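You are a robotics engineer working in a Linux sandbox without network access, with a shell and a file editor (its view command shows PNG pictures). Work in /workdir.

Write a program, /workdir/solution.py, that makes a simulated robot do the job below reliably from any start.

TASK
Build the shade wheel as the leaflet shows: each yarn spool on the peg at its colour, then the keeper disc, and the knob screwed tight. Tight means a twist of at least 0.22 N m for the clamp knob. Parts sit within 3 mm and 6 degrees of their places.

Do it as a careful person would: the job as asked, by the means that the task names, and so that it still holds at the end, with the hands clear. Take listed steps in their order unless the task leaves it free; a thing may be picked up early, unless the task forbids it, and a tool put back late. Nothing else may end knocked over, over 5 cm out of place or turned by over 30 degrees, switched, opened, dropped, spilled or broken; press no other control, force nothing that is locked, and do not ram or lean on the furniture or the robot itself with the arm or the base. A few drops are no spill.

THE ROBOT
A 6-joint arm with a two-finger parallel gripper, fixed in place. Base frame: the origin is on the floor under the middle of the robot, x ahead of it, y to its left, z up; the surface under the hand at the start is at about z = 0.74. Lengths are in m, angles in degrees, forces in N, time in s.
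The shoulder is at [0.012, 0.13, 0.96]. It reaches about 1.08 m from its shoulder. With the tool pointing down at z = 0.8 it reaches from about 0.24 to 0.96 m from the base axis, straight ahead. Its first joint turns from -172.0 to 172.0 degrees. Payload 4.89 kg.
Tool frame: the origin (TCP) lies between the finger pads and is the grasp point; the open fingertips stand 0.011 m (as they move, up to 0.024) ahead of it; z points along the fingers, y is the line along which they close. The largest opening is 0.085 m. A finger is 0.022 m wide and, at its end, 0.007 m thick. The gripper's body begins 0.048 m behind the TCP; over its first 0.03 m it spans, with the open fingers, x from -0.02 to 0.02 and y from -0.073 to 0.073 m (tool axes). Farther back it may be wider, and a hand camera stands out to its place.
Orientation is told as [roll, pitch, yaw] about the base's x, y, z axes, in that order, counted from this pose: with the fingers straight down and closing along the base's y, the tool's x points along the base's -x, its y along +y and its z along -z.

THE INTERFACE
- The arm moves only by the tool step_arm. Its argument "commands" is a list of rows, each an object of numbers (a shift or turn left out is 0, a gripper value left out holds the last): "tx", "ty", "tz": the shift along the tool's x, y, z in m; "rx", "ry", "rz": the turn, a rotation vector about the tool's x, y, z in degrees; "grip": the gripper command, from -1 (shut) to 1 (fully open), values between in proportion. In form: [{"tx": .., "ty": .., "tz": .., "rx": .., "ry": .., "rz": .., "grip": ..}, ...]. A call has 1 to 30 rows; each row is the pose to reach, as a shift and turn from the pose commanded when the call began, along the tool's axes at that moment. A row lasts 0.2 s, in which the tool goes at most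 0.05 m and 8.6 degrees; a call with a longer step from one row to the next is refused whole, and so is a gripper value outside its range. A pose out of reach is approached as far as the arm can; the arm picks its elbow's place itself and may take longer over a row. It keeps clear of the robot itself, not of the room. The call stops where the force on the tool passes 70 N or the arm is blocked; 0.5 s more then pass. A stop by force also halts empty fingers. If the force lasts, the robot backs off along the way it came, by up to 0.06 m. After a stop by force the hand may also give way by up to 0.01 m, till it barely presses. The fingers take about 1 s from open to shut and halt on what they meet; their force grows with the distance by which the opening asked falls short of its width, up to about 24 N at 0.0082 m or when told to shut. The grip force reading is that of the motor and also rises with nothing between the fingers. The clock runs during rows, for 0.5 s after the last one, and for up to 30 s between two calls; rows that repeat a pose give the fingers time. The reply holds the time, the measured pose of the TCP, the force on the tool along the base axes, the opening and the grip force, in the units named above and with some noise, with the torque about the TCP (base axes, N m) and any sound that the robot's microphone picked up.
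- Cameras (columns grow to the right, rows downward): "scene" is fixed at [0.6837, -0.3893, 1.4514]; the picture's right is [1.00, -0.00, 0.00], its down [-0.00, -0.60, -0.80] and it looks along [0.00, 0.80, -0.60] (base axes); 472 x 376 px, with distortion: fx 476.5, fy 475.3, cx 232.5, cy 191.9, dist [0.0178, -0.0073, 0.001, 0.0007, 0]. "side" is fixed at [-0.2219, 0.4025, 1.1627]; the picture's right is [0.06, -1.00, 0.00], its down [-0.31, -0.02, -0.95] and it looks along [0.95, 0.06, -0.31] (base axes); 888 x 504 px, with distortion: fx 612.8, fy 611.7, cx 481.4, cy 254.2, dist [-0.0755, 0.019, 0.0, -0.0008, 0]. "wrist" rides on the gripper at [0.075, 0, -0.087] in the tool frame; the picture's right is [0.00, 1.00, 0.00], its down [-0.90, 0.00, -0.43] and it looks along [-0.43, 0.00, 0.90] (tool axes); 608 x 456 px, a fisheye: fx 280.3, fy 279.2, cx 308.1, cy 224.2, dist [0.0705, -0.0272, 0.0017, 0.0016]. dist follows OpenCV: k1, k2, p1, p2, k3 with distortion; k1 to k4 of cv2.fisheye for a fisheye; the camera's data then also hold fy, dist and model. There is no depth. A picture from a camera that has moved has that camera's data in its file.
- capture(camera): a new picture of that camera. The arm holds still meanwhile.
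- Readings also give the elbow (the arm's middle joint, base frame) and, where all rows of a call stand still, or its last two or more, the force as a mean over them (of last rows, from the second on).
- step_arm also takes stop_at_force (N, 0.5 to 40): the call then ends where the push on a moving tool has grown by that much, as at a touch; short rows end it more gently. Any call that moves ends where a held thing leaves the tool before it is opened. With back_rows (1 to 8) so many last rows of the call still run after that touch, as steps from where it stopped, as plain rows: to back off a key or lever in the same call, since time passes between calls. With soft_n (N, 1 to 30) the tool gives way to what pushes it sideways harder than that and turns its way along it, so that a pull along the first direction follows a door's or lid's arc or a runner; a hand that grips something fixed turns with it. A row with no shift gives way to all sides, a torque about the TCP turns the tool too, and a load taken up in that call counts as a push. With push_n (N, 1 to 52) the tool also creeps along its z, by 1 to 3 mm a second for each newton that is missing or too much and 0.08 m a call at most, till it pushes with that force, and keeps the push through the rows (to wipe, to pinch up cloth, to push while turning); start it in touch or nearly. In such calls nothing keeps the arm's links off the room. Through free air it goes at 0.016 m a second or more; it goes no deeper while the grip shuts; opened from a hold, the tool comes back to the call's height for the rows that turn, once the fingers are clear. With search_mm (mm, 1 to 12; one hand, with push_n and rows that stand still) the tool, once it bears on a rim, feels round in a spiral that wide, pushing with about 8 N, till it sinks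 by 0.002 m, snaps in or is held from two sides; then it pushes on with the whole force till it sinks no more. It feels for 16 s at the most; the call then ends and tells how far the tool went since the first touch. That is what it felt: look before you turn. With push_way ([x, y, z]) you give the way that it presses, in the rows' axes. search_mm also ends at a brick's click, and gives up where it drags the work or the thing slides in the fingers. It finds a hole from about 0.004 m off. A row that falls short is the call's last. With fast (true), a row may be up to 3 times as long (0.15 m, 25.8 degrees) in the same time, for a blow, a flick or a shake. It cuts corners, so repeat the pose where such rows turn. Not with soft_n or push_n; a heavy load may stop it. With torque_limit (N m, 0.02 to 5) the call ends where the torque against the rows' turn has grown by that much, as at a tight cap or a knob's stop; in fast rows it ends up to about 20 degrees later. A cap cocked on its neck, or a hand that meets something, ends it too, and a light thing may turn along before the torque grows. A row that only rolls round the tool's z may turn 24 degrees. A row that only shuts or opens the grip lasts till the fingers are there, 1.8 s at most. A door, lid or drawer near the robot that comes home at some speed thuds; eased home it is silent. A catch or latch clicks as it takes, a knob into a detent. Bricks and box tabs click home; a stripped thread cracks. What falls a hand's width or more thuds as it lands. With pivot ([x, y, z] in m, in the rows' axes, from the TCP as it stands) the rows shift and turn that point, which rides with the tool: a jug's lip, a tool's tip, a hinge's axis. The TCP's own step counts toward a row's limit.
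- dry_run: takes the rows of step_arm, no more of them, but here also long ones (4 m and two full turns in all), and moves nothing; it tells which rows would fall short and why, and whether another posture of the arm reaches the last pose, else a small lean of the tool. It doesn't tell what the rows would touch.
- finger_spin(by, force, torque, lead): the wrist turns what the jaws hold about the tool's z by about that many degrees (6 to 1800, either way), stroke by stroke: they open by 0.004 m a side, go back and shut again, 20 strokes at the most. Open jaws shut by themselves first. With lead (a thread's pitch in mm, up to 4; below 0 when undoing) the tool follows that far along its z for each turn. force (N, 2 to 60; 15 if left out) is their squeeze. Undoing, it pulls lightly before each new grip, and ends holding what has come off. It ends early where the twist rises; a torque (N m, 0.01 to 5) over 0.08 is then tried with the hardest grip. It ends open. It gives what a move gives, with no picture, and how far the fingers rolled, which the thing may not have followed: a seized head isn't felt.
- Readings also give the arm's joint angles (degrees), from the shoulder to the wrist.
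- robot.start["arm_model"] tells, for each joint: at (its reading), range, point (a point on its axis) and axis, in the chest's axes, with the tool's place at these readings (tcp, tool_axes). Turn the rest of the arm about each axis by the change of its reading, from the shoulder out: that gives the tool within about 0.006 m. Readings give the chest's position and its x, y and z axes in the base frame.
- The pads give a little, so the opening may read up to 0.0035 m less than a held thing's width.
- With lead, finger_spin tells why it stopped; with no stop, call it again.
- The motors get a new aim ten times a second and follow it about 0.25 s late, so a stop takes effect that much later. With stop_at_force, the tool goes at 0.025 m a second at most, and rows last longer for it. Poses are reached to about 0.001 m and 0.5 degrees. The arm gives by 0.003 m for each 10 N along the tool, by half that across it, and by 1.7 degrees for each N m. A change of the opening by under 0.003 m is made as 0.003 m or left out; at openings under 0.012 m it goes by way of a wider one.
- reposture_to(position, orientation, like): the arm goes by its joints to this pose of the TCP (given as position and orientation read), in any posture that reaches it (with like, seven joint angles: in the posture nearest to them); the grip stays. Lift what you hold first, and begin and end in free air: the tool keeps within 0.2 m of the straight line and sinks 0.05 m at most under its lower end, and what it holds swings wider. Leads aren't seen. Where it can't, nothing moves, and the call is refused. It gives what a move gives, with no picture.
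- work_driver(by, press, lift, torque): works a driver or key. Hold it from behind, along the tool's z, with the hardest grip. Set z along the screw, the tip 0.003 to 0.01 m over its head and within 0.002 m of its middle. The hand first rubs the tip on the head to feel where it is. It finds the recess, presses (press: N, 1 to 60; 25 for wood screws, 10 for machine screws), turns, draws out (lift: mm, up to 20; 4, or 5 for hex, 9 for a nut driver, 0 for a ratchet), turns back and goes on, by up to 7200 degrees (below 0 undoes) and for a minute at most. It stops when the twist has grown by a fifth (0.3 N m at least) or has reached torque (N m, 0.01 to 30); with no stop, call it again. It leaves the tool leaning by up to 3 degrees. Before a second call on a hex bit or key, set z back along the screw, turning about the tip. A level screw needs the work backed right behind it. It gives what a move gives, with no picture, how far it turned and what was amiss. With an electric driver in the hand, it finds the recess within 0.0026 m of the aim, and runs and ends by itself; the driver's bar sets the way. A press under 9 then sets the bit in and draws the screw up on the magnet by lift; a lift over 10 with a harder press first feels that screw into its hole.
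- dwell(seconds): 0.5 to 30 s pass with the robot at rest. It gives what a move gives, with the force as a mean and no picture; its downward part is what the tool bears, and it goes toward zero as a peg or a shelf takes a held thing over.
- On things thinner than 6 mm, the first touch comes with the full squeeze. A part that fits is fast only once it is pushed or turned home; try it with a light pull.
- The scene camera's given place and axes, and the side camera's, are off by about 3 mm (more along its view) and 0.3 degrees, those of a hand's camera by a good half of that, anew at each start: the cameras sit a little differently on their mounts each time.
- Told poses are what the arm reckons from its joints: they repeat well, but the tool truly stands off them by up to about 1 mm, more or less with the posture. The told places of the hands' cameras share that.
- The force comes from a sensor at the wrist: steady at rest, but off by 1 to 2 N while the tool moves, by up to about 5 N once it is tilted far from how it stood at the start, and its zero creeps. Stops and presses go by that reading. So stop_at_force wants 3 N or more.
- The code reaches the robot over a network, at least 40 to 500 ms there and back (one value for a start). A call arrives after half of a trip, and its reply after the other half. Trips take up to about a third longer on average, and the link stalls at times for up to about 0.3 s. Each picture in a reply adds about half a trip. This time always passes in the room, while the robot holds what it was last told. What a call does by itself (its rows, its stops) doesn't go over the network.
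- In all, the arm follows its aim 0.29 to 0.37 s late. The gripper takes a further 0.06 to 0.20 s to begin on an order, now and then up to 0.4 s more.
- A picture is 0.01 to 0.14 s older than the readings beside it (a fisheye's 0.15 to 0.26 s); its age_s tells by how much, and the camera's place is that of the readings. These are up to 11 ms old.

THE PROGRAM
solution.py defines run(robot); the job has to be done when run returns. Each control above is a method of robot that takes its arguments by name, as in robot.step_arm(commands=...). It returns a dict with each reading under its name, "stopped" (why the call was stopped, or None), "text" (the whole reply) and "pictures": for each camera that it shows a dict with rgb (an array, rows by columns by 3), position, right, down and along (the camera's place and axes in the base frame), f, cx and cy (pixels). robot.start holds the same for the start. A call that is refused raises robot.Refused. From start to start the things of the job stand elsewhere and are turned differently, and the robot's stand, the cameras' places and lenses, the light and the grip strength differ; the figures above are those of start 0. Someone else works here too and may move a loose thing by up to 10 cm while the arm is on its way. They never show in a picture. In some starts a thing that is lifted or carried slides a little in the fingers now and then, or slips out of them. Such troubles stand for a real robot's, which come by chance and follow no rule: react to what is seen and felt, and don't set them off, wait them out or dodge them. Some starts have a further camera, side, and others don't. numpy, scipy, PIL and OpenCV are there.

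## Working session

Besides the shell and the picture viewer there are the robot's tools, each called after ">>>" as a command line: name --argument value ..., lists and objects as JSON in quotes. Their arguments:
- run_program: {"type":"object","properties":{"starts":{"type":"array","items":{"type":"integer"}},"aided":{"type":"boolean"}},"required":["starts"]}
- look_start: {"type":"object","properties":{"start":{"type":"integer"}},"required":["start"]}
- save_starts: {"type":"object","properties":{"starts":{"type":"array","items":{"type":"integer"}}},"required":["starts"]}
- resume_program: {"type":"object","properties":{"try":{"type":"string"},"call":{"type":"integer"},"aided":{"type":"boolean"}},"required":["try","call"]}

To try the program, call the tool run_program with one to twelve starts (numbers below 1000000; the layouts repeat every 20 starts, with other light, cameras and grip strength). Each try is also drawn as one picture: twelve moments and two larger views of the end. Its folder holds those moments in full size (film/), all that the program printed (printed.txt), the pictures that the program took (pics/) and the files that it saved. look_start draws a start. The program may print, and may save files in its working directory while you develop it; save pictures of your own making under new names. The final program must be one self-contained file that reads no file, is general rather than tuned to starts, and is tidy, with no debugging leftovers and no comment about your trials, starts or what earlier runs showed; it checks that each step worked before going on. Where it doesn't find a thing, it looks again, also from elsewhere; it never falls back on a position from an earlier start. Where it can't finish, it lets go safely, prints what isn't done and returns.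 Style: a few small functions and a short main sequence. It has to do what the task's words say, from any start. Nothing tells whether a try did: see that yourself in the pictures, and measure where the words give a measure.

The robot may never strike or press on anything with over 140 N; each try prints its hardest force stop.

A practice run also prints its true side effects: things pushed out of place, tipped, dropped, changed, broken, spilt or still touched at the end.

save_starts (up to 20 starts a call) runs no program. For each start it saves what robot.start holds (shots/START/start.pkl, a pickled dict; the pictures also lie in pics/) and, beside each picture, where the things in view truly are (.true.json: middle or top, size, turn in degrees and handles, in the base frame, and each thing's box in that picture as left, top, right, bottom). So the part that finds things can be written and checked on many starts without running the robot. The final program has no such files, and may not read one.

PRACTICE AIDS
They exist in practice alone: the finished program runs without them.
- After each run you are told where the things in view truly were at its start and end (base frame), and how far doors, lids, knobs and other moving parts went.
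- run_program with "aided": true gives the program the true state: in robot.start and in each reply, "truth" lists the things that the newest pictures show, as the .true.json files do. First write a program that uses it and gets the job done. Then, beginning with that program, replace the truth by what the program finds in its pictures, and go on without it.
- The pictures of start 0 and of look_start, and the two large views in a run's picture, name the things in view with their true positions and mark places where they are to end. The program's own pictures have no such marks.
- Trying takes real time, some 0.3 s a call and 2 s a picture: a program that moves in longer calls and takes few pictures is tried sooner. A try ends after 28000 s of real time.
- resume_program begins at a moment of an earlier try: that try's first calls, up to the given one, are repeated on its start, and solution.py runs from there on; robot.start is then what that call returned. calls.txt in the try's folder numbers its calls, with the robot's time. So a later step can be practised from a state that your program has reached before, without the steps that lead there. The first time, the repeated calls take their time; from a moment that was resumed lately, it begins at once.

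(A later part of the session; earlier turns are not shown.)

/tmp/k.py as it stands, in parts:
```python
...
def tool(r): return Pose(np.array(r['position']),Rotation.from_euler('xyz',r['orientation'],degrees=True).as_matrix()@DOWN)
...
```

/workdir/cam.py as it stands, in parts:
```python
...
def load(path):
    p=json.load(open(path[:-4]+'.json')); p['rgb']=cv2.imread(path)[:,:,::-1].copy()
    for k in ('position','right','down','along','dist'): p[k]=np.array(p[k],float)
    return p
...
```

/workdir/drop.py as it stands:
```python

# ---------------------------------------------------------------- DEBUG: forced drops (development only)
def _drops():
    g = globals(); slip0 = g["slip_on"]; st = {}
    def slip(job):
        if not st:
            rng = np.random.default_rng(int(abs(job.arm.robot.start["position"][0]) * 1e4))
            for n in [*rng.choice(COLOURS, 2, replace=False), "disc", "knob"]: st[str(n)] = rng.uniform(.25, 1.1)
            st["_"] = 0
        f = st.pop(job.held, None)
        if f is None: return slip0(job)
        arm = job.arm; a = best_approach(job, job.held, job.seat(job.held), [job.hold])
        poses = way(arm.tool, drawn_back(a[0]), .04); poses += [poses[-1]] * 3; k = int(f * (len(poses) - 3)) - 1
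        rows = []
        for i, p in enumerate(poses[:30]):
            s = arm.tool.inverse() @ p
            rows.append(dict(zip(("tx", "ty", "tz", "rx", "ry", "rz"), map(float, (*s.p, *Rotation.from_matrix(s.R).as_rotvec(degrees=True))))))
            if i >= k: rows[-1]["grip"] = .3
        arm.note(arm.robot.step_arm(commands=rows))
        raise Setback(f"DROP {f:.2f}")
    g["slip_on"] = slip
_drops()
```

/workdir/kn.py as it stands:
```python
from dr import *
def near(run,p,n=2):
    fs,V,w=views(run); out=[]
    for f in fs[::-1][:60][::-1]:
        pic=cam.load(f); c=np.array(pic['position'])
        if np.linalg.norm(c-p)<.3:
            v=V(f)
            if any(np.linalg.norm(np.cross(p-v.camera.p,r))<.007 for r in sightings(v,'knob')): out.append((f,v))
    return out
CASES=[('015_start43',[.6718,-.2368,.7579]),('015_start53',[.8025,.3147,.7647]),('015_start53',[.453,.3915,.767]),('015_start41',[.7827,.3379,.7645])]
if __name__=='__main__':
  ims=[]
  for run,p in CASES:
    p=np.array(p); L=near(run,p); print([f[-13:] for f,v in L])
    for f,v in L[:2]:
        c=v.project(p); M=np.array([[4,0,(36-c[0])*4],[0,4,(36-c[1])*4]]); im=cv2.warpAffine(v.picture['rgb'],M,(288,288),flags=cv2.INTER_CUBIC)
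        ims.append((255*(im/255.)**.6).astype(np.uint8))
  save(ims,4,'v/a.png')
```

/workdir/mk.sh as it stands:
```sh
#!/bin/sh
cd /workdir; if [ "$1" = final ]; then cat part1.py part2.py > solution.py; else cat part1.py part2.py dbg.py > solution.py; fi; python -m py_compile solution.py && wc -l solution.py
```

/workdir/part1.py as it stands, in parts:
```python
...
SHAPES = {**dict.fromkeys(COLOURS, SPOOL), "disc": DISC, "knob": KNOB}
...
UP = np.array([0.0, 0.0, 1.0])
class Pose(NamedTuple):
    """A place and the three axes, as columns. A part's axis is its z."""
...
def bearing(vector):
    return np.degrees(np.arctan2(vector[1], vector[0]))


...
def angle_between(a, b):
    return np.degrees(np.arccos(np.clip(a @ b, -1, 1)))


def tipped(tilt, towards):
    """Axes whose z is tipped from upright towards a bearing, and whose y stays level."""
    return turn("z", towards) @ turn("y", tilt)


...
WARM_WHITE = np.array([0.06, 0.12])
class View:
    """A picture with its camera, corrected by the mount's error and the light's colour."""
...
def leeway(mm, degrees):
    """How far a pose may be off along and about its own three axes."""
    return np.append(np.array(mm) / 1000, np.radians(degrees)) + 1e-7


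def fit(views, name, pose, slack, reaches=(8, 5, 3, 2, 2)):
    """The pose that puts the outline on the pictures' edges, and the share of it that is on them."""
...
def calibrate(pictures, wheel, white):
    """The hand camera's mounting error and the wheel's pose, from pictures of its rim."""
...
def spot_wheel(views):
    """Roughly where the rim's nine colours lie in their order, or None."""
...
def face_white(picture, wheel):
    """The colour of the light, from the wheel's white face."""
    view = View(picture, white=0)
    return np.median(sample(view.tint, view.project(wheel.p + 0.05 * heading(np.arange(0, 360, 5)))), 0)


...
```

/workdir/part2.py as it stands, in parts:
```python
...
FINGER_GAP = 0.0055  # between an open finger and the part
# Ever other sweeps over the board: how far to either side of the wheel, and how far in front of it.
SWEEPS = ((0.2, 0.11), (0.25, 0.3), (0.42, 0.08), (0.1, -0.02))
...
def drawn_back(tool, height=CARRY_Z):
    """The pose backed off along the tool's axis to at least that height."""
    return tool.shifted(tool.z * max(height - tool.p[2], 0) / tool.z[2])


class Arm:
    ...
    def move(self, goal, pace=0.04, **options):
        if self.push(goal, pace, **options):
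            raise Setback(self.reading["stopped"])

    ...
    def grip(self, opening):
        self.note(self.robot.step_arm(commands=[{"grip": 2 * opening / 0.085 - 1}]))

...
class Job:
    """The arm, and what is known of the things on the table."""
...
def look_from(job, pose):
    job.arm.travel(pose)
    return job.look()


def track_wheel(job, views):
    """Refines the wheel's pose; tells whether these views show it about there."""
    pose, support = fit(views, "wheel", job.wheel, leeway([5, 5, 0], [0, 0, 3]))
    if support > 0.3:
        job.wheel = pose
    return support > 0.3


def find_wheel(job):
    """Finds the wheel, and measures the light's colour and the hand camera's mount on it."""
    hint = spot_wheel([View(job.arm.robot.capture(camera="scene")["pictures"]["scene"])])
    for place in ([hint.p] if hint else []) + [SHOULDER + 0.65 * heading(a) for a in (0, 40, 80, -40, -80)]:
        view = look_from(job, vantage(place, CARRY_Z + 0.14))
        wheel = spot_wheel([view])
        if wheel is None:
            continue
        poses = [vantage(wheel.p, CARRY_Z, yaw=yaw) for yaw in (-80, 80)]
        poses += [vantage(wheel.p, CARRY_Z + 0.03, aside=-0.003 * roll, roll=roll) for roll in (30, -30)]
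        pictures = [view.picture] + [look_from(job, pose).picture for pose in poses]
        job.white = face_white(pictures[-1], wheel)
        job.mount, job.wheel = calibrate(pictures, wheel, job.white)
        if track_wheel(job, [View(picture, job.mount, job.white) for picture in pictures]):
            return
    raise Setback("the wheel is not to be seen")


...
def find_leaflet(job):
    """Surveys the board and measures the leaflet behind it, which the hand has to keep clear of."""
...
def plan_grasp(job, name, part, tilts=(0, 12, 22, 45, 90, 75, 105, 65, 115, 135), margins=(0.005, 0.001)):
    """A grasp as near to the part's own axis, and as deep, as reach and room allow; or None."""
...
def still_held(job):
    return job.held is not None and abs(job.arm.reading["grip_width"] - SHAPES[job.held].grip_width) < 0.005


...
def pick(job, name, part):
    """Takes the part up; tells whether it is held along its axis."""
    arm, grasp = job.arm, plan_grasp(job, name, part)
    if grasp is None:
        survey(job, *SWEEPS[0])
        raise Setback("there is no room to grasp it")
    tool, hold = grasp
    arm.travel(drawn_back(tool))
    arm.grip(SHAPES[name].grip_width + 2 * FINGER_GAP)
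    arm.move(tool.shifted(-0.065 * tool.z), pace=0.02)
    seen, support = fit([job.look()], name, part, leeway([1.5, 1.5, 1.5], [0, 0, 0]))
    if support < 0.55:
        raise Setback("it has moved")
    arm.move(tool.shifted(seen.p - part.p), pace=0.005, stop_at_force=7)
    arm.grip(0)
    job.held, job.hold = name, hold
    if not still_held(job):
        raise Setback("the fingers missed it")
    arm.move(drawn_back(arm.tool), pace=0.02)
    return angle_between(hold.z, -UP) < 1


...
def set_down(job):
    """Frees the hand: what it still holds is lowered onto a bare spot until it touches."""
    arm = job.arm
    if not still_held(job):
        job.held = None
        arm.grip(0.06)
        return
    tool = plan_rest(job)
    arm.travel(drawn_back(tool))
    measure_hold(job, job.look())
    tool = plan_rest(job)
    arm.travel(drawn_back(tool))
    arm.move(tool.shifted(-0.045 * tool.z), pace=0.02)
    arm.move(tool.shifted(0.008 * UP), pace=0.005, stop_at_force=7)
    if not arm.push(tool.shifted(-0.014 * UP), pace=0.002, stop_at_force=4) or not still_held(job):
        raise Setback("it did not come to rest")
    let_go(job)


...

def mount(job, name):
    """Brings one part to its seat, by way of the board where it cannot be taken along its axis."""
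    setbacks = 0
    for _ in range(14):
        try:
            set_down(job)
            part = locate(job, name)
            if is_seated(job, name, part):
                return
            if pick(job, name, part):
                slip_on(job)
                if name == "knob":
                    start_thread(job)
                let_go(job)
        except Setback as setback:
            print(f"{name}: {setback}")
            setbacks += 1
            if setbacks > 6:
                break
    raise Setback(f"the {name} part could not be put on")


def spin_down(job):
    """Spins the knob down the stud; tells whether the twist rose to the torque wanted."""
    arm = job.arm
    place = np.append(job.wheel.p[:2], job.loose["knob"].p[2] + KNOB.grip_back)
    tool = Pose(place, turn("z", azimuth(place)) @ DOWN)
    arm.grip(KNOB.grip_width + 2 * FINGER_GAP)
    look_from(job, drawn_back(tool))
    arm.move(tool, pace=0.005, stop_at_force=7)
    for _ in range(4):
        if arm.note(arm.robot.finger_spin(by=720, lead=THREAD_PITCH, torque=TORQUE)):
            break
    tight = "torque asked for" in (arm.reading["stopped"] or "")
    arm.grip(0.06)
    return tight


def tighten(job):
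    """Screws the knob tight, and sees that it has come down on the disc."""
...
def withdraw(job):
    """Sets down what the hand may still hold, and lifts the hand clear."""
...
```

```bash
cd /workdir && python - <<'E'
s=open('part2.py').read()
s=s.replace("# Ever other sweeps over the board: how far to either side of the wheel, and how far in front of it.","# Sweeps over the board, in the order tried: how far to either side of the wheel, and how far in front of it.")
open('part2.py','w').write(s)
E
cat part1.py part2.py dbg.py drop.py > solution.py && python -m py_compile solution.py && awk 'length>120' part1.py part2.py
```

```text
(no output)
```

>>> run_program --starts '[43,53,59]'

```text
start 43: the program ran to its end; ended at 909 s after 473 calls; force stops 0; side effects: none; picture: runs/016_start43/film.png
truly, at the start (base frame, m): wheel base middle [0.585, -0.05, 0.803], turned 93.0 degrees; red yarn spool middle [0.482, 0.137, 0.771], turned -108.0 degrees; orange yarn spool middle [0.475, -0.3, 0.771], turned 154.0 degrees; yellow yarn spool middle [0.762, 0.278, 0.771], turned -18.0 degrees; green yarn spool middle [0.56, -0.268, 0.771], turned -136.0 degrees; teal yarn spool middle [0.476, 0.254, 0.771], turned 154.0 degrees; blue yarn spool middle [0.721, 0.126, 0.771], turned 157.0 degrees; purple yarn spool middle [0.637, -0.268, 0.771], turned 117.0 degrees; pink yarn spool middle [0.637, 0.295, 0.771], turned -164.0 degrees; brown yarn spool middle [0.636, 0.123, 0.771], turned -120.0 degrees; keeper disc middle [0.658, -0.403, 0.76], turned 176.0 degrees; clamp knob middle [0.701, -0.234, 0.762], turned -71.0 degrees
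truly, at the end (base frame, m): wheel base middle [0.585, -0.05, 0.803], turned 92.0 degrees; red yarn spool middle [0.655, -0.046, 0.795], turned 175.0 degrees; orange yarn spool middle [0.636, -0.002, 0.795], turned 145.0 degrees; yellow yarn spool middle [0.594, 0.019, 0.795], turned -43.0 degrees; green yarn spool middle [0.547, 0.009, 0.795], turned -103.0 degrees; teal yarn spool middle [0.519, -0.029, 0.795], turned 165.0 degrees; blue yarn spool middle [0.52, -0.076, 0.795], turned 67.0 degrees; purple yarn spool middle [0.553, -0.112, 0.795], turned 126.0 degrees; pink yarn spool middle [0.6, -0.118, 0.795], turned 151.0 degrees; brown yarn spool middle [0.64, -0.093, 0.795], turned -78.0 degrees; keeper disc middle [0.585, -0.049, 0.83], turned -164.0 degrees; clamp knob middle [0.585, -0.05, 0.855], turned -180.0 degrees; yarn board middle [0.621, -0.085, 0.744], turned -90.0 degrees; shade wheel leaflet middle [0.89, -0.085, 0.873], turned -90.0 degrees
purple: DROP 0.54
brown: DROP 0.31
disc: DROP 0.30
knob: DROP 1.04
The shade wheel is built and its knob is tight.

start 53: the program ran to its end; ended at 934 s after 533 calls; force stops 0; side effects: none; picture: runs/016_start53/film.png
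truly, at the start (base frame, m): wheel base middle [0.626, 0.365, 0.803], turned -45.0 degrees; red yarn spool middle [0.378, 0.484, 0.771], turned 61.0 degrees; orange yarn spool middle [0.694, 0.134, 0.771], turned -175.0 degrees; yellow yarn spool middle [0.432, 0.695, 0.771], turned -68.0 degrees; green yarn spool middle [0.6, 0.159, 0.771], turned -84.0 degrees; teal yarn spool middle [0.248, 0.476, 0.771], turned -75.0 degrees; blue yarn spool middle [0.532, 0.513, 0.771], turned -116.0 degrees; purple yarn spool middle [0.733, 0.216, 0.771], turned 135.0 degrees; pink yarn spool middle [0.347, 0.579, 0.771], turned 95.0 degrees; brown yarn spool middle [0.461, 0.475, 0.771], turned -35.0 degrees; keeper disc middle [0.838, 0.146, 0.76], turned -125.0 degrees; clamp knob middle [0.815, 0.32, 0.762], turned -37.0 degrees
truly, at the end (base frame, m): wheel base middle [0.627, 0.365, 0.803], turned -45.0 degrees; red yarn spool middle [0.577, 0.315, 0.795], turned 9.0 degrees; orange yarn spool middle [0.62, 0.295, 0.795], turned 165.0 degrees; yellow yarn spool middle [0.666, 0.308, 0.795], turned -89.0 degrees; green yarn spool middle [0.694, 0.347, 0.795], turned -60.0 degrees; teal yarn spool middle [0.69, 0.394, 0.795], turned -55.0 degrees; blue yarn spool middle [0.656, 0.429, 0.795], turned 110.0 degrees; purple yarn spool middle [0.608, 0.433, 0.795], turned 128.0 degrees; pink yarn spool middle [0.569, 0.404, 0.795], turned 56.0 degrees; brown yarn spool middle [0.557, 0.358, 0.795], turned 7.0 degrees; keeper disc middle [0.627, 0.365, 0.83], turned -98.0 degrees; clamp knob middle [0.753, 0.373, 0.767], turned 7.0 degrees; yarn board middle [0.605, 0.344, 0.744], turned -45.0 degrees; tie-dyed t-shirt middle [0.198, 0.689, 0.772], its own corners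 (two of the hem, then the upper outer ends) [[0.139, 0.742, 0.741], [0.196, 0.696, 0.741], [0.163, 0.584, 0.741], [0.214, 0.782, 0.741]], the middle of its top edge [0.241, 0.613, 0.745], 21% lying open
red: DROP 0.58
blue: DROP 0.64
blue: it has moved
disc: DROP 0.73
knob: DROP 0.46
knob: there is no room to grasp it
knob: there is no room to grasp it
knob: there is no room to grasp it
knob: there is no room to grasp it
knob: there is no room to grasp it
knob: there is no room to grasp it
Stopped: the knob part could not be put on. Not done: knob

start 59: the program ran to its end; ended at 816 s after 449 calls; force stops 0; side effects: none; picture: runs/016_start59/film.png
truly, at the start (base frame, m): wheel base middle [0.614, 0.394, 0.803], turned 124.0 degrees; red yarn spool middle [0.408, 0.45, 0.771], turned 14.0 degrees; orange yarn spool middle [0.74, 0.11, 0.771], turned -90.0 degrees; yellow yarn spool middle [0.439, 0.685, 0.771], turned 3.0 degrees; green yarn spool middle [0.665, 0.148, 0.771], turned 160.0 degrees; teal yarn spool middle [0.345, 0.535, 0.771], turned -37.0 degrees; blue yarn spool middle [0.582, 0.61, 0.771], turned -14.0 degrees; purple yarn spool middle [0.742, 0.259, 0.771], turned -105.0 degrees; pink yarn spool middle [0.369, 0.643, 0.771], turned 44.0 degrees; brown yarn spool middle [0.503, 0.512, 0.771], turned 135.0 degrees; keeper disc middle [0.886, 0.202, 0.76], turned 135.0 degrees; clamp knob middle [0.821, 0.342, 0.762], turned -8.0 degrees; tie-dyed t-shirt middle [0.234, 0.724, 0.772], its own corners (two of the hem, then the upper outer ends) [[0.174, 0.777, 0.741], [0.231, 0.732, 0.741], [0.199, 0.62, 0.741], [0.249, 0.817, 0.741]], the middle of its top edge [0.277, 0.649, 0.745], 21% lying open
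truly, at the end (base frame, m): wheel base middle [0.614, 0.394, 0.803], turned 124.0 degrees; red yarn spool middle [0.673, 0.433, 0.795], turned 56.0 degrees; orange yarn spool middle [0.634, 0.461, 0.795], turned -113.0 degrees; yellow yarn spool middle [0.586, 0.458, 0.795], turned -45.0 degrees; green yarn spool middle [0.551, 0.425, 0.795], turned 177.0 degrees; teal yarn spool middle [0.547, 0.377, 0.795], turned -29.0 degrees; blue yarn spool middle [0.573, 0.338, 0.795], turned 49.0 degrees; purple yarn spool middle [0.619, 0.325, 0.795], turned -122.0 degrees; pink yarn spool middle [0.662, 0.343, 0.795], turned -9.0 degrees; brown yarn spool middle [0.684, 0.386, 0.795], turned 131.0 degrees; keeper disc middle [0.614, 0.394, 0.83], turned 147.0 degrees; clamp knob middle [0.614, 0.394, 0.855], turned 6.0 degrees; yarn board middle [0.637, 0.378, 0.744], turned -45.0 degrees; shade wheel leaflet middle [0.84, 0.573, 0.873], turned -45.0 degrees
yellow: DROP 0.54
teal: DROP 1.03
disc: DROP 0.49
knob: DROP 0.96
The shade wheel is built and its knob is tight.
```

```bash
cd /workdir && grep -n "knob" runs/016_start53/debug.txt | cut -c1-220 | tail -30; ls runs/016_start53/pics | tail -8; grep -n "knob" runs/015_start44/debug.txt | cut -c1-200 | tail -8
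```

```text
206:  locate knob -> P([754.4, 373.8, 766.7] t88.6@96 x@96.2) 
207:   plan_grasp knob -> None 
208:      measure knob (P([754.0, 372.1, 767.4] t86.6@98 x@120.5), 0.515)
209:   survey -> (., ., .) knobP([754.4, 373.8, 766.7] t88.6@96 x@96.2)
211:      measure knob (P([754.3, 373.7, 766.7] t88.7@97 x@119.6), 0.632)
212:  locate knob -> P([754.3, 373.7, 766.7] t88.7@97 x@96.7) 
213:   plan_grasp knob -> None 
214:      measure knob (P([754.3, 372.6, 767.1] t85.4@96 x@121.4), 0.503)
215:   survey -> (., ., .) knobP([754.3, 373.7, 766.7] t88.7@97 x@96.7)
217:      measure knob (P([754.5, 373.9, 766.6] t87.4@97 x@100.8), 0.640)
218:  locate knob -> P([754.5, 373.9, 766.6] t87.4@97 x@96.9) 
219:   plan_grasp knob -> None 
220:      measure knob (P([754.4, 372.7, 766.9] t86.2@94 x@40.1), 0.520)
221:   survey -> (., ., .) knobP([754.5, 373.9, 766.6] t87.4@97 x@96.9)
223:      measure knob (P([753.6, 372.6, 768.0] t88.6@97 x@-102.2), 0.632)
224:  locate knob -> P([753.6, 372.6, 768.0] t88.6@97 x@-82.7) 
225:   plan_grasp knob -> None 
226:      measure knob (P([760.9, 377.6, 764.7] t52.2@174 x@-8.1), 0.526)
227:   survey -> (., ., .) knobP([753.6, 372.6, 768.0] t88.6@97 x@-82.7)
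229:      measure knob (P([753.8, 372.6, 768.0] t89.7@96 x@163.5), 0.623)
230:  locate knob -> P([753.8, 372.6, 768.0] t89.7@96 x@96.1) 
231:   plan_grasp knob -> None 
232:      measure knob (P([760.9, 377.2, 764.8] t53.5@174 x@-7.2), 0.509)
233:   survey -> (., ., .) knobP([753.8, 372.6, 768.0] t89.7@96 x@96.1)
235:      measure knob (P([754.2, 373.7, 766.9] t88.9@97 x@71.3), 0.649)
236:  locate knob -> P([754.2, 373.7, 766.9] t88.9@97 x@96.8) 
237:   plan_grasp knob -> None 
238:      measure knob (P([754.1, 372.6, 767.5] t85.4@97 x@128.4), 0.515)
239:   survey -> (., ., .) knobP([754.2, 373.7, 766.9] t88.9@97 x@96.8)
241:  mount SETBACK the knob part could not be put on
575_wrist.json
575_wrist.png
578_wrist.json
578_wrist.png
581_wrist.json
581_wrist.png
585_wrist.json
585_wrist.png
221:      measure knob (P([784.5, 432.2, 765.0] t49.3@112 x@123.2), 0.620)
222:   survey -> (., ., .) knobP([784.5, 432.2, 765.0] t49.3@112 x@112.2)
224:      measure knob (P([784.6, 433.0, 765.3] t50.2@118 x@122.1), 0.807)
225:  locate knob -> P([784.6, 433.0, 765.3] t50.2@118 x@118.5) 
226:   plan_grasp knob -> None 
227:      measure knob (P([784.4, 432.2, 765.5] t51.1@114 x@124.0), 0.608)
228:   survey -> (., ., .) knobP([784.4, 432.2, 765.5] t51.1@114 x@113.6)
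230:  mount SETBACK the knob part could not be put on
```

```bash
cd /workdir && cat mont.py; python mont.py v/j53.png 2 1.0 runs/016_start53/pics/575_wrist.png runs/016_start53/pics/572_wrist.png runs/016_start53/pics/569_wrist.png runs/016_start53/pics/566_wrist.png 2>&1 | tail -1; ls runs/016_start53/pics | tail -16; tail -30 runs/016_start53/calls.txt | cut -c1-150
```

```text
import sys, cv2, numpy as np
# mont.py out cols scale files...
out,cols,sc=sys.argv[1],int(sys.argv[2]),float(sys.argv[3])
g=[]
for f in sys.argv[4:]:
    im=cv2.imread(f); im=cv2.resize(im,None,fx=sc,fy=sc,interpolation=cv2.INTER_CUBIC if sc>1 else cv2.INTER_AREA)
    cv2.putText(im,f.split('/')[-1][:-4],(5,15),0,0.5,(0,255,255),1); g.append(im)
H=max(i.shape[0] for i in g); W=max(i.shape[1] for i in g)
g=[cv2.copyMakeBorder(i,0,H-i.shape[0],0,W-i.shape[1],0) for i in g]
while len(g)%cols: g.append(np.zeros_like(g[0]))
cv2.imwrite(out,np.vstack([np.hstack(g[j:j+cols]) for j in range(0,len(g),cols)]))

562_wrist.json
562_wrist.png
565_wrist.json
565_wrist.png
568_wrist.json
568_wrist.png
572_wrist.json
572_wrist.png
575_wrist.json
575_wrist.png
578_wrist.json
578_wrist.png
581_wrist.json
581_wrist.png
585_wrist.json
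585_wrist.png
504 891.7 s step_arm
505 893.1 s dwell
506 893.4 s capture
507 897.0 s step_arm
508 898.4 s dwell
509 898.8 s capture
510 901.0 s step_arm
511 902.3 s dwell
512 902.7 s capture
513 905.0 s step_arm
514 906.3 s dwell
515 906.6 s capture
516 908.3 s step_arm
517 911.5 s step_arm
518 912.9 s dwell
519 913.5 s capture
520 915.4 s step_arm
521 916.7 s dwell
522 917.1 s capture
523 920.5 s step_arm
524 921.9 s dwell
525 922.3 s capture
526 924.7 s step_arm
527 926.0 s dwell
528 926.4 s capture
529 928.6 s step_arm
530 929.9 s dwell
531 930.3 s capture
532 932.0 s step_arm
533 933.4 s step_arm
```

```bash
cd /workdir && python mont.py v/j53.png 2 1.0 runs/016_start53/pics/572_wrist.png runs/016_start53/pics/575_wrist.png
```

```text
(no output)
```

View /workdir/v/j53.png

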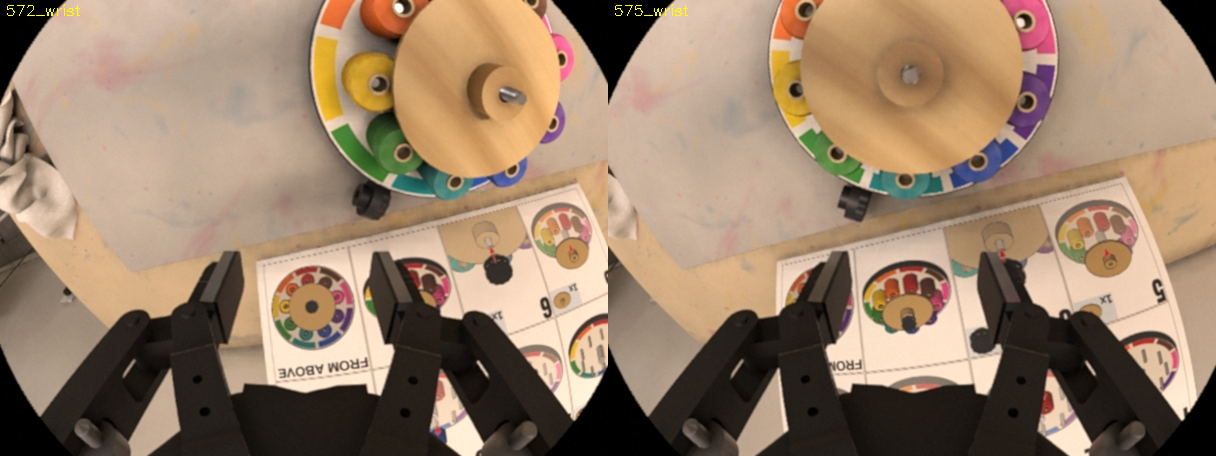

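```bash
cd /workdir && cp part2.py part2_b016.py && python - <<'E'
s=open('part2.py').read()
old='''    arm, grasp = job.arm, plan_grasp(job, name, part)
    if grasp is None:
'''
new='''    arm = job.arm
    # A part that is hemmed in is taken from above as if it stood upright, to be set down in the open.
    grasp = plan_grasp(job, name, part) or plan_grasp(job, name, Pose(part.p, tipped(0, bearing(part.z))), (0, 12, 22))
    if grasp is None:
'''
assert old in s; s=s.replace(old,new)
old='''    return angle_between(hold.z, -UP) < 1
'''
new='''    return angle_between(tool.z, -part.z) < 1
'''
assert old in s; s=s.replace(old,new)
old='''    return job.held is not None and abs(job.arm.reading["grip_width"] - SHAPES[job.held].grip_width) < 0.005
'''
new='''    return job.held is not None and job.arm.reading["grip_width"] > 0.02
'''
assert old in s; s=s.replace(old,new)
open('part2.py','w').write(s)
E
cat > only_knob.py <<'E'

# ---------------------------------------------------------------- DEBUG: resume with only the knob left (development only)
def run(robot):
    job = Job(robot); job.arm.grip(0.06)
    job.seated = [n for n in SHAPES if n != "knob"]
    try:
        find_wheel(job); find_leaflet(job); mount(job, "knob"); tighten(job); print("knob done")
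    except Setback as s:
        print("Stopped", s)
    withdraw(job)
E
cat part1.py part2.py dbg.py only_knob.py > solution.py; awk 'length>120' part2.py
sed -n 196,207p runs/016_start53/debug.txt | cut -c1-200;  sed -n 185,200p runs/015_start44/debug.txt | cut -c1-200; wc -l runs/015_start44/calls.txt
```

```text
      measure disc (P([627.4, 365.3, 831.5] t0.0@-143 x@-0.0), 0.807)
  locate disc -> P([627.4, 365.3, 831.5] t0.0@0 x@-143.2) 
 mount disc -> None 
      measure knob (P([815.1, 320.0, 762.2] t0.0@126 x@0.0), 0.939)
  locate knob -> P([815.1, 320.0, 762.2] t0.0@0 x@125.6) 
   plan_grasp knob -> (P([815.1, 320.0, 777.7] t0.0@0 x@-154.4), P([0.0, 0.0, 15.5] t0.0@0 x@180.0)) 
    pregrasp [-0.2  0.2  0.3] sup 0.95
    call 779.7 [0.8143, 0.32, 0.7774] [-0.1, 0.0, 25.8] [-0.1, 0.8, 0.7] [-0.15, 0.02, -0.02] 0.0467 0.1 None 
  pick knob -> True 
      measure knob (P([754.4, 373.8, 766.7] t88.6@96 x@80.0), 0.825)
  locate knob -> P([754.4, 373.8, 766.7] t88.6@96 x@96.2) 
   plan_grasp knob -> None 
      measure disc (P([662.2, 470.9, 830.9] t0.0@-145 x@0.0), 0.823)
  locate disc -> P([662.2, 470.9, 830.9] t0.0@0 x@-144.8) 
 mount disc -> None 
      measure knob (P([848.5, 417.4, 761.4] t0.0@134 x@-0.0), 0.991)
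  locate knob -> P([848.5, 417.4, 761.4] t0.0@0 x@133.8) 
   plan_grasp knob -> (P([848.5, 417.4, 776.9] t0.0@0 x@-156.2), P([0.0, 0.0, 15.5] t0.0@0 x@180.0)) 
    pregrasp [-0.1 -0.2  0. ] sup 0.95
    call 691.5 [0.849, 0.4164, 0.7766] [0.0, 0.0, 24.2] [-0.2, -0.3, 0.4] [0.07, -0.03, 0.01] 0.0468 0.1 None 
  pick knob -> True 
      measure knob (P([784.5, 433.0, 766.1] t50.8@118 x@124.5), 0.763)
  locate knob -> P([784.5, 433.0, 766.1] t50.8@118 x@117.9) 
   plan_grasp knob -> None 
      measure knob (P([784.8, 432.3, 764.8] t50.2@115 x@123.6), 0.602)
   survey -> (., ., .) knobP([784.8, 432.3, 764.8] t50.2@115 x@115.5)
   pick SETBACK there is no room to grasp it
      measure knob (P([784.4, 432.8, 765.6] t50.4@118 x@122.5), 0.825)
512 runs/015_start44/calls.txt
```

```bash
cd /workdir && awk '$2>779 && $2<800' runs/016_start53/calls.txt | tr '\n' ';'; echo; awk '$2>691 && $2<712' runs/015_start44/calls.txt | tr '\n' ';'
```

```text
432 779.7 s step_arm;433 781.7 s step_arm;434 784.0 s step_arm;435 786.6 s step_arm;436 788.0 s step_arm;437 790.2 s step_arm;438 791.6 s dwell;439 791.9 s capture;440 793.7 s step_arm;441 795.0 s dwell;442 795.3 s capture;443 798.7 s step_arm;
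411 691.5 s step_arm;412 693.2 s step_arm;413 695.5 s step_arm;414 698.0 s step_arm;415 699.2 s step_arm;416 702.2 s step_arm;417 703.4 s dwell;418 703.7 s capture;419 706.2 s step_arm;420 707.5 s dwell;421 707.7 s capture;422 711.1 s step_arm;
```

>>> resume_program --try "016_start53" --call 438

```text
start 53: the program ran to its end; ended at 859 s after 36 calls; force stops 0; side effects: none; picture: runs/017_start53/film.png
truly, at the start (base frame, m): wheel base middle [0.626, 0.365, 0.803], turned -45.0 degrees; red yarn spool middle [0.378, 0.484, 0.771], turned 61.0 degrees; orange yarn spool middle [0.694, 0.134, 0.771], turned -175.0 degrees; yellow yarn spool middle [0.432, 0.695, 0.771], turned -68.0 degrees; green yarn spool middle [0.6, 0.159, 0.771], turned -84.0 degrees; teal yarn spool middle [0.248, 0.476, 0.771], turned -75.0 degrees; blue yarn spool middle [0.532, 0.513, 0.771], turned -116.0 degrees; purple yarn spool middle [0.733, 0.216, 0.771], turned 135.0 degrees; pink yarn spool middle [0.347, 0.579, 0.771], turned 95.0 degrees; brown yarn spool middle [0.461, 0.475, 0.771], turned -35.0 degrees; keeper disc middle [0.838, 0.146, 0.76], turned -125.0 degrees; clamp knob middle [0.815, 0.32, 0.762], turned -37.0 degrees
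truly, at the end (base frame, m): wheel base middle [0.627, 0.365, 0.803], turned -45.0 degrees; red yarn spool middle [0.577, 0.315, 0.795], turned 9.0 degrees; orange yarn spool middle [0.62, 0.295, 0.795], turned 165.0 degrees; yellow yarn spool middle [0.666, 0.308, 0.795], turned -89.0 degrees; green yarn spool middle [0.694, 0.347, 0.795], turned -60.0 degrees; teal yarn spool middle [0.69, 0.394, 0.795], turned -55.0 degrees; blue yarn spool middle [0.656, 0.429, 0.795], turned 110.0 degrees; purple yarn spool middle [0.608, 0.433, 0.795], turned 128.0 degrees; pink yarn spool middle [0.569, 0.404, 0.795], turned 56.0 degrees; brown yarn spool middle [0.557, 0.358, 0.795], turned 7.0 degrees; keeper disc middle [0.627, 0.365, 0.83], turned -98.0 degrees; clamp knob middle [0.753, 0.373, 0.767], turned 7.0 degrees
Stopped the wheel is not to be seen
```

>>> resume_program --try "015_start44" --call 417

```text
start 44: the program ran to its end; ended at 767 s after 36 calls; force stops 0; side effects: none; picture: runs/018_start44/film.png
truly, at the start (base frame, m): wheel base middle [0.662, 0.471, 0.803], turned -45.0 degrees; red yarn spool middle [0.403, 0.482, 0.771], turned 102.0 degrees; orange yarn spool middle [0.819, 0.188, 0.771], turned 43.0 degrees; yellow yarn spool middle [0.478, 0.776, 0.771], turned 69.0 degrees; green yarn spool middle [0.638, 0.233, 0.771], turned -21.0 degrees; teal yarn spool middle [0.356, 0.526, 0.771], turned 66.0 degrees; blue yarn spool middle [0.539, 0.649, 0.771], turned -172.0 degrees; purple yarn spool middle [0.768, 0.322, 0.771], turned 135.0 degrees; pink yarn spool middle [0.436, 0.633, 0.771], turned 52.0 degrees; brown yarn spool middle [0.506, 0.584, 0.771], turned 135.0 degrees; keeper disc middle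 [0.888, 0.273, 0.76], turned 135.0 degrees; clamp knob middle [0.849, 0.417, 0.762], turned -96.0 degrees
truly, at the end (base frame, m): wheel base middle [0.662, 0.471, 0.803], turned -45.0 degrees; red yarn spool middle [0.612, 0.421, 0.795], turned -16.0 degrees; orange yarn spool middle [0.655, 0.401, 0.795], turned 16.0 degrees; yellow yarn spool middle [0.702, 0.413, 0.795], turned -13.0 degrees; green yarn spool middle [0.73, 0.453, 0.795], turned -72.0 degrees; teal yarn spool middle [0.726, 0.5, 0.795], turned 95.0 degrees; blue yarn spool middle [0.691, 0.535, 0.795], turned 105.0 degrees; purple yarn spool middle [0.644, 0.539, 0.795], turned 125.0 degrees; pink yarn spool middle [0.604, 0.511, 0.795], turned 13.0 degrees; brown yarn spool middle [0.592, 0.465, 0.795], turned 175.0 degrees; keeper disc middle [0.662, 0.471, 0.83], turned 130.0 degrees; clamp knob middle [0.785, 0.433, 0.765], turned -136.0 degrees
Stopped the wheel is not to be seen
```

```bash
cd /workdir && cat runs/017_start53/debug.txt | cut -c1-200; ls runs/017_start53/pics | grep png | tr '\n' ' '; grep find_wheel runs/016_start53/debug.txt; sed -n 1,30p ev11.py; grep -n "def load" -A8 cam.py
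```

```text
  track_wheel -> False P([627.3, 365.3, 773.5] t0.0@3 x@-135.3) sup 0.19
  find_wheel SETBACK the wheel is not to be seen
491_scene.png 494_wrist.png 497_wrist.png 501_wrist.png 504_wrist.png 507_wrist.png 510_wrist.png 514_wrist.png 517_wrist.png 521_wrist.png 524_wrist.png  find_wheel -> None P([626.8, 365.2, 774.0] t0.0@112 x@-135.3) mount [ 1.2  1.9 -0. ] [-0.05  0.03  0.02] white [0.07 0.13]
from kn import *
import os
out=[]
for d in sorted(glob.glob('runs/01[345]_*')):
    run=d[5:]; P=[np.array(m.split(','),float)/1e3 for m in re.findall(r'locate knob -> P\(\[([^\]]*)\]',open(d+'/debug.txt').read())]
    if not P: continue
    fs,V,w=views(run); fs=fs[-45:]; C=[np.array(cam.load(f)['position']) for f in fs]; cache={}
    for p in {tuple(np.round(p,2)):p for p in P}.values():
        for k in range(len(fs)-1):
            if .09<np.linalg.norm(C[k]-C[k+1])<.125 and max(np.linalg.norm(C[k]-p),np.linalg.norm(C[k+1]-p))<.28 and abs(np.linalg.norm(C[k]-p)-np.linalg.norm(C[k+1]-p))<.01:
                vs=[cache.setdefault(f,V(f)) for f in fs[k:k+2]]
                pose,s=fit(vs,'knob',Pose(p,tipped(180,0)),leeway([10,10,10],[0,0,0]))
                if s<.5: continue
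                o=[edge_offsets(v,'dark',*silhouette(v,pose,[(THREAD_RADIUS,-.0135)]),2) for v in vs]
                out.append((round(float(np.mean(np.abs(o)<1)),2),round(float(s),2),run,np.round(p,3).tolist()))
print(len(out)); [print(x) for x in sorted(out)[::-1][:8]]
20:def load(path):
21-    p=json.load(open(path[:-4]+'.json')); p['rgb']=cv2.imread(path)[:,:,::-1].copy()
22-    for k in ('position','right','down','along','dist'): p[k]=np.array(p[k],float)
23-    return p
24-def plane_view(pic,o,a,b,ha,hb,res):
25-    s=np.arange(-ha,ha,res); t=np.arange(-hb,hb,res)
26-    P=np.asarray(o)+s[None,:,None]*np.asarray(a)+t[:,None,None]*np.asarray(b)
27-    uv=project(pic,P).astype(np.float32)
28-    return cv2.remap(pic['rgb'],uv[...,0],uv[...,1],cv2.INTER_CUBIC)
```

```bash
cd /workdir && cat > ev12.py <<'E'
import cam, glob
exec(open('part1.py').read()+open('part2.py').read())
for run,p,yaw in (('017_start53',[.6268,.3652,.774],-135.3),('018_start44',[.662,.471,.774],-135)):
    fs=sorted(glob.glob(f'runs/{run}/pics/*_wrist.png'))[:5]; pics=[cam.load(f) for f in fs]
    sc=cam.load(glob.glob(f'runs/{run}/pics/*_scene.png')[0]); print(run,'scene',spot_wheel([View(sc)]) is not None)
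    w=spot_wheel([View(pics[0])]); print(w.p, bearing(w.R[:,0]))
    print('white',face_white(pics[-1],w))
    for white in (face_white(pics[-1],w),WARM_WHITE):
        m,ww=calibrate(pics,w,white); print(np.round(m[:3]*1e3,1),ww.p,fit([View(q,m,white) for q in pics],'wheel',ww,leeway([5,5,0],[0,0,3]))[1])
E
python ev12.py
```

```text
017_start53 scene True
[0.628  0.364  0.7735] -131.99999999999997
white [0.19543226 0.41009022]
[ 0.5  1.8 -0.3] [0.62728115 0.36529088 0.77345634] 0.1874074074074074
[ 0.6  1.9 -0. ] [0.62689117 0.36518436 0.77373526] 0.5370370370370371
018_start44 scene True
[0.664  0.472  0.7735] -131.99999999999997
white [0.15436494 0.37595116]
[-0.6  1.6 -2.1] [0.66185553 0.47111548 0.77264923] 0.2088888888888889
[-0.7  1.9 -1.8] [0.66155067 0.4709435  0.77308407] 0.5503703703703704
```

```bash
cd /workdir && grep -c find_wheel runs/01[1-6]_*/debug.txt | awk -F: '$2>1'; python - <<'E'
s=open('part2.py').read()
old='''        job.white = face_white(pictures[-1], wheel)
        job.mount, job.wheel = calibrate(pictures, wheel, job.white)
        if track_wheel(job, [View(picture, job.mount, job.white) for picture in pictures]):
            return
'''
new='''        white = job.white if job.seated else face_white(pictures[-1], wheel)
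        mount_error, job.wheel = calibrate(pictures, wheel, white)
        if track_wheel(job, [View(picture, mount_error, white) for picture in pictures]):
            job.mount, job.white = mount_error, white
            return
'''
assert old in s; s=s.replace(old,new)
s=s.replace('''"""Finds the wheel, and measures the light's colour and the hand camera's mount on it."""''','''"""Finds the wheel; measures the hand camera's mount on its rim, and the light's colour on its bare face."""''')
open('part2.py','w').write(s)
E
cat part1.py part2.py dbg.py only_knob.py > solution.py; awk 'length>120' part2.py
```

```text
(no output)
```

>>> resume_program --try "016_start53" --call 438

```text
start 53: the program ran to its end; ended at 1224 s after 160 calls; force stops 0; side effects: none; picture: runs/019_start53/film.png
truly, at the start (base frame, m): wheel base middle [0.626, 0.365, 0.803], turned -45.0 degrees; red yarn spool middle [0.378, 0.484, 0.771], turned 61.0 degrees; orange yarn spool middle [0.694, 0.134, 0.771], turned -175.0 degrees; yellow yarn spool middle [0.432, 0.695, 0.771], turned -68.0 degrees; green yarn spool middle [0.6, 0.159, 0.771], turned -84.0 degrees; teal yarn spool middle [0.248, 0.476, 0.771], turned -75.0 degrees; blue yarn spool middle [0.532, 0.513, 0.771], turned -116.0 degrees; purple yarn spool middle [0.733, 0.216, 0.771], turned 135.0 degrees; pink yarn spool middle [0.347, 0.579, 0.771], turned 95.0 degrees; brown yarn spool middle [0.461, 0.475, 0.771], turned -35.0 degrees; keeper disc middle [0.838, 0.146, 0.76], turned -125.0 degrees; clamp knob middle [0.815, 0.32, 0.762], turned -37.0 degrees
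truly, at the end (base frame, m): wheel base middle [0.626, 0.365, 0.803], turned -45.0 degrees; red yarn spool middle [0.576, 0.315, 0.795], turned 9.0 degrees; orange yarn spool middle [0.62, 0.295, 0.795], turned 165.0 degrees; yellow yarn spool middle [0.666, 0.308, 0.795], turned -89.0 degrees; green yarn spool middle [0.694, 0.347, 0.795], turned -60.0 degrees; teal yarn spool middle [0.69, 0.394, 0.795], turned -55.0 degrees; blue yarn spool middle [0.656, 0.429, 0.795], turned 110.0 degrees; purple yarn spool middle [0.608, 0.433, 0.795], turned 128.0 degrees; pink yarn spool middle [0.569, 0.405, 0.795], turned 56.0 degrees; brown yarn spool middle [0.557, 0.358, 0.795], turned 7.0 degrees; keeper disc middle [0.627, 0.365, 0.83], turned -98.0 degrees; clamp knob middle [0.626, 0.365, 0.855], turned 128.0 degrees; yarn board middle [0.605, 0.344, 0.744], turned -45.0 degrees; shade wheel leaflet middle [0.816, 0.532, 0.873], turned -45.0 degrees
knob done
```

>>> resume_program --try "015_start44" --call 417

```text
start 44: the program ran to its end; ended at 1078 s after 136 calls; force stops 0; side effects: none; picture: runs/020_start44/film.png
truly, at the start (base frame, m): wheel base middle [0.662, 0.471, 0.803], turned -45.0 degrees; red yarn spool middle [0.403, 0.482, 0.771], turned 102.0 degrees; orange yarn spool middle [0.819, 0.188, 0.771], turned 43.0 degrees; yellow yarn spool middle [0.478, 0.776, 0.771], turned 69.0 degrees; green yarn spool middle [0.638, 0.233, 0.771], turned -21.0 degrees; teal yarn spool middle [0.356, 0.526, 0.771], turned 66.0 degrees; blue yarn spool middle [0.539, 0.649, 0.771], turned -172.0 degrees; purple yarn spool middle [0.768, 0.322, 0.771], turned 135.0 degrees; pink yarn spool middle [0.436, 0.633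, 0.771], turned 52.0 degrees; brown yarn spool middle [0.506, 0.584, 0.771], turned 135.0 degrees; keeper disc middle [0.888, 0.273, 0.76], turned 135.0 degrees; clamp knob middle [0.849, 0.417, 0.762], turned -96.0 degrees
truly, at the end (base frame, m): wheel base middle [0.662, 0.471, 0.803], turned -45.0 degrees; red yarn spool middle [0.612, 0.421, 0.795], turned -16.0 degrees; orange yarn spool middle [0.655, 0.401, 0.795], turned 16.0 degrees; yellow yarn spool middle [0.702, 0.413, 0.795], turned -13.0 degrees; green yarn spool middle [0.73, 0.453, 0.795], turned -72.0 degrees; teal yarn spool middle [0.726, 0.5, 0.795], turned 95.0 degrees; blue yarn spool middle [0.691, 0.535, 0.795], turned 105.0 degrees; purple yarn spool middle [0.644, 0.539, 0.795], turned 125.0 degrees; pink yarn spool middle [0.604, 0.511, 0.795], turned 13.0 degrees; brown yarn spool middle [0.592, 0.465, 0.795], turned 175.0 degrees; keeper disc middle [0.662, 0.471, 0.83], turned 130.0 degrees; clamp knob middle [0.662, 0.471, 0.855], turned -58.0 degrees; yarn board middle [0.641, 0.45, 0.744], turned -45.0 degrees; shade wheel leaflet middle [0.831, 0.64, 0.873], turned -45.0 degrees
knob done
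```

```bash
cd /workdir; for r in 019_start53 020_start44; do echo == $r; grep -v "call \|survey\|measure knob" runs/$r/debug.txt | cut -c1-150; grep "torque\|twist" runs/$r/debug.txt | cut -c1-260; done
```

```text
== 019_start53
  track_wheel -> True P([626.9, 365.4, 773.7] t0.0@-34 x@-135.2) sup 0.55
 find_wheel -> None P([626.9, 365.4, 773.7] t0.0@-34 x@-135.2) mount [ 0.7  2.1 -0.1] [-0.    0.17  0.04] white [0.06 0.12]
 measure_leaflet -> (P([747.5, 463.2, 746.6] t30.0@44 x@45.0), 0.509) 
  locate knob -> P([754.0, 373.5, 767.2] t89.6@97 x@97.2) 
   plan_grasp knob -> None 
    pregrasp [ 1.6 -0.2 -1.5] sup 0.70
  pick knob -> False 
  plan_rest -> P([449.6, 396.7, 778.2] t0.0@0 x@-130.0) 
  measure_hold -> True hold [-3.  -0.4 20.3] tilt [-1.7 -0.1] sup 0.53
  plan_rest -> P([447.0, 394.2, 782.9] t1.7@47 x@-130.0) 
  locate knob -> P([446.8, 393.6, 767.1] t89.6@141 x@-39.5) 
   plan_grasp knob -> (P([438.3, 400.6, 778.0] t45.4@-39 x@140.5), P([0.0, 0.0, 15.5] t45.0@0 x@180.0)) 
    pregrasp [-0.  -0.5  0.7] sup 0.72
  pick knob -> False 
  plan_rest -> P([451.5, 407.5, 773.7] t45.0@-100 x@-100.0) 
  measure_hold -> True hold [ 0.5  0.2 15.3] tilt [40.   0.1] sup 0.67
  plan_rest -> P([451.7, 407.5, 773.3] t44.3@-100 x@-99.9) 
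  locate knob -> P([450.1, 396.6, 761.9] t0.0@0 x@-81.8) 
   plan_grasp knob -> (P([450.1, 396.6, 777.4] t0.0@0 x@-131.8), P([0.0, 0.0, 15.5] t0.0@0 x@180.0)) 
    pregrasp [-0.3 -0.3  0.4] sup 0.98
  pick knob -> True 
   measure_hold -> True hold [-0.9  0.3 15.9] tilt [0.6 0. ] sup 0.79
   track_wheel -> True P([626.7, 365.6, 773.7] t0.0@-28 x@-135.3) sup 0.52
  slip_on -> None 
  start_thread -> None 
   track_wheel -> True P([626.7, 365.5, 773.7] t0.0@-19 x@-135.2) sup 0.56
  locate knob -> P([626.9, 365.4, 862.2] t0.0@0 x@23.8) 
 mount knob -> None 
   track_wheel -> True P([626.7, 365.7, 773.7] t0.0@-17 x@-135.2) sup 0.56
  locate knob -> P([627.0, 365.3, 854.6] t0.0@0 x@-113.8) 
 tighten -> None 
    call 1211.6 [0.6267, 0.3646, 0.874] [1.2, 0.9, 22.9] [0.0, 0.0, 0.6] [-0.02, 0.04, -0.04] 0.0518 0.0 the twist at the wrist rose to the torque asked for 595.0
== 020_start44
  track_wheel -> True P([661.5, 471.0, 773.3] t0.0@82 x@-135.0) sup 0.55
 find_wheel -> None P([661.5, 471.0, 773.3] t0.0@82 x@-135.0) mount [-0.5  1.9 -2. ] [ 0.03  0.1  -0.05] white [0.06 0.12]
 measure_leaflet -> (P([761.8, 571.2, 745.5] t30.1@45 x@45.3), 0.527) 
  locate knob -> P([784.5, 433.1, 765.0] t50.1@119 x@118.6) 
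   plan_grasp knob -> None 
    pregrasp [ 0.1 -0.3  0.2] sup 0.81
  pick knob -> False 
  plan_rest -> P([484.3, 502.2, 777.8] t0.0@0 x@-130.0) 
  measure_hold -> True hold [ 1.5  0.3 16.5] tilt [-1.8  0. ] sup 0.58
  plan_rest -> P([485.1, 502.8, 778.9] t1.8@50 x@-130.0) 
  locate knob -> P([486.6, 503.1, 765.4] t51.9@-170 x@-169.6) 
   plan_grasp knob -> (P([474.6, 500.9, 774.9] t51.9@10 x@-153.6), P([0.0, 0.0, 15.5] t0.0@0 x@180.0)) 
    pregrasp [-0.3 -0.3  0.3] sup 0.65
  pick knob -> True 
   measure_hold -> True hold [-0.5  0.  16.8] tilt [-0.6  0. ] sup 0.82
   track_wheel -> True P([661.7, 471.3, 773.3] t0.0@71 x@-135.0) sup 0.54
  slip_on -> None 
  start_thread -> None 
   track_wheel -> True P([661.5, 471.0, 773.3] t0.0@70 x@-135.1) sup 0.56
  locate knob -> P([661.9, 471.3, 861.2] t0.0@0 x@-48.6) 
 mount knob -> None 
   track_wheel -> True P([661.4, 470.9, 773.3] t0.0@64 x@-135.1) sup 0.56
  locate knob -> P([661.6, 471.0, 854.1] t0.0@0 x@-152.9) 
 tighten -> None 
    call 1064.0 [0.6621, 0.4709, 0.8694] [0.5, 0.0, 14.9] [-0.6, 0.5, 0.0] [-0.06, -0.1, 0.0] 0.0528 0.1 the twist at the wrist rose to the torque asked for 605.0
```

```bash
cd /workdir && python - <<'E'
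s=open('part2.py').read()
old='''    look_from(job, drawn_back(tool))
    arm.move(tool, pace=0.005, stop_at_force=7)
'''
new='''    if not track_wheel(job, [look_from(job, drawn_back(tool))]):
        find_wheel(job)
        return False
    arm.move(tool, pace=0.005, stop_at_force=7)
'''
assert old in s; s=s.replace(old,new)
s=s.replace("def mount(job, name):","def put_on(job, name):").replace("            mount(job, name)\n","            put_on(job, name)\n")
s=s.replace("mount_error","mount")
open('part2.py','w').write(s)
d=open('dbg.py').read().replace('"mount"','"put_on"'); open('dbg.py','w').write(d)
d=open('only_knob.py').read().replace('mount(job','put_on(job'); open('only_knob.py','w').write(d)
E
./mk.sh final; awk 'length>120' solution.py; grep -n "mount" solution.py | cut -c1-140; grep -nE "open\(|truth|debug|DEBUG|start[0-9]|pickle" solution.py
python - <<'E'
import ast,re
src=open('/workdir/solution.py').read(); t=ast.parse(src)
names=[n.name for n in ast.walk(t) if isinstance(n,(ast.FunctionDef,ast.ClassDef))]
for n in t.body:
    if isinstance(n,ast.Assign): names+=[x.id for x in ast.walk(n) if isinstance(x,ast.Name) and isinstance(x.ctx,ast.Store)]
    if isinstance(n,(ast.Import,ast.ImportFrom)): names+=[a.asname or a.name for a in n.names]
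print('unused:',[n for n in names if len(re.findall(r'\b'+n+r'\b',src))<2])
E
md5sum solution.py; cp solution.py final_v1.py
```

```text
915 solution.py
111:    """A picture with its camera, corrected by the mount's error and the light's colour."""
113:    def __init__(self, picture, mount=np.zeros(6), white=WARM_WHITE):
116:        self.camera = Pose(np.array(picture["position"]), axes).nudged(mount)
234:    """The edges' offsets, and how they change with the part's pose and the camera's mount."""
240:            by_pose, by_mount = (np.hstack([gain @ R, np.cross(points - p, gain) @ R]) for p, R in (pose, view.camera))
241:            slopes.append(np.hstack([by_pose, -by_mount]))
275:    """The hand camera's mounting error and the wheel's pose, from pictures of its rim."""
496:        self.mount, self.white = np.zeros(6), WARM_WHITE
504:        return View(self.arm.picture(), self.mount, self.white)
538:    """Finds the wheel; measures the hand camera's mount on its rim, and the light's colour on its bare face."""
549:        mount, job.wheel = calibrate(pictures, wheel, white)
550:        if track_wheel(job, [View(picture, mount, white) for picture in pictures]):
551:            job.mount, job.white = mount, white
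unused: ['__matmul__']
6743a52cf758eaa653ca787213c008fa  solution.py
```

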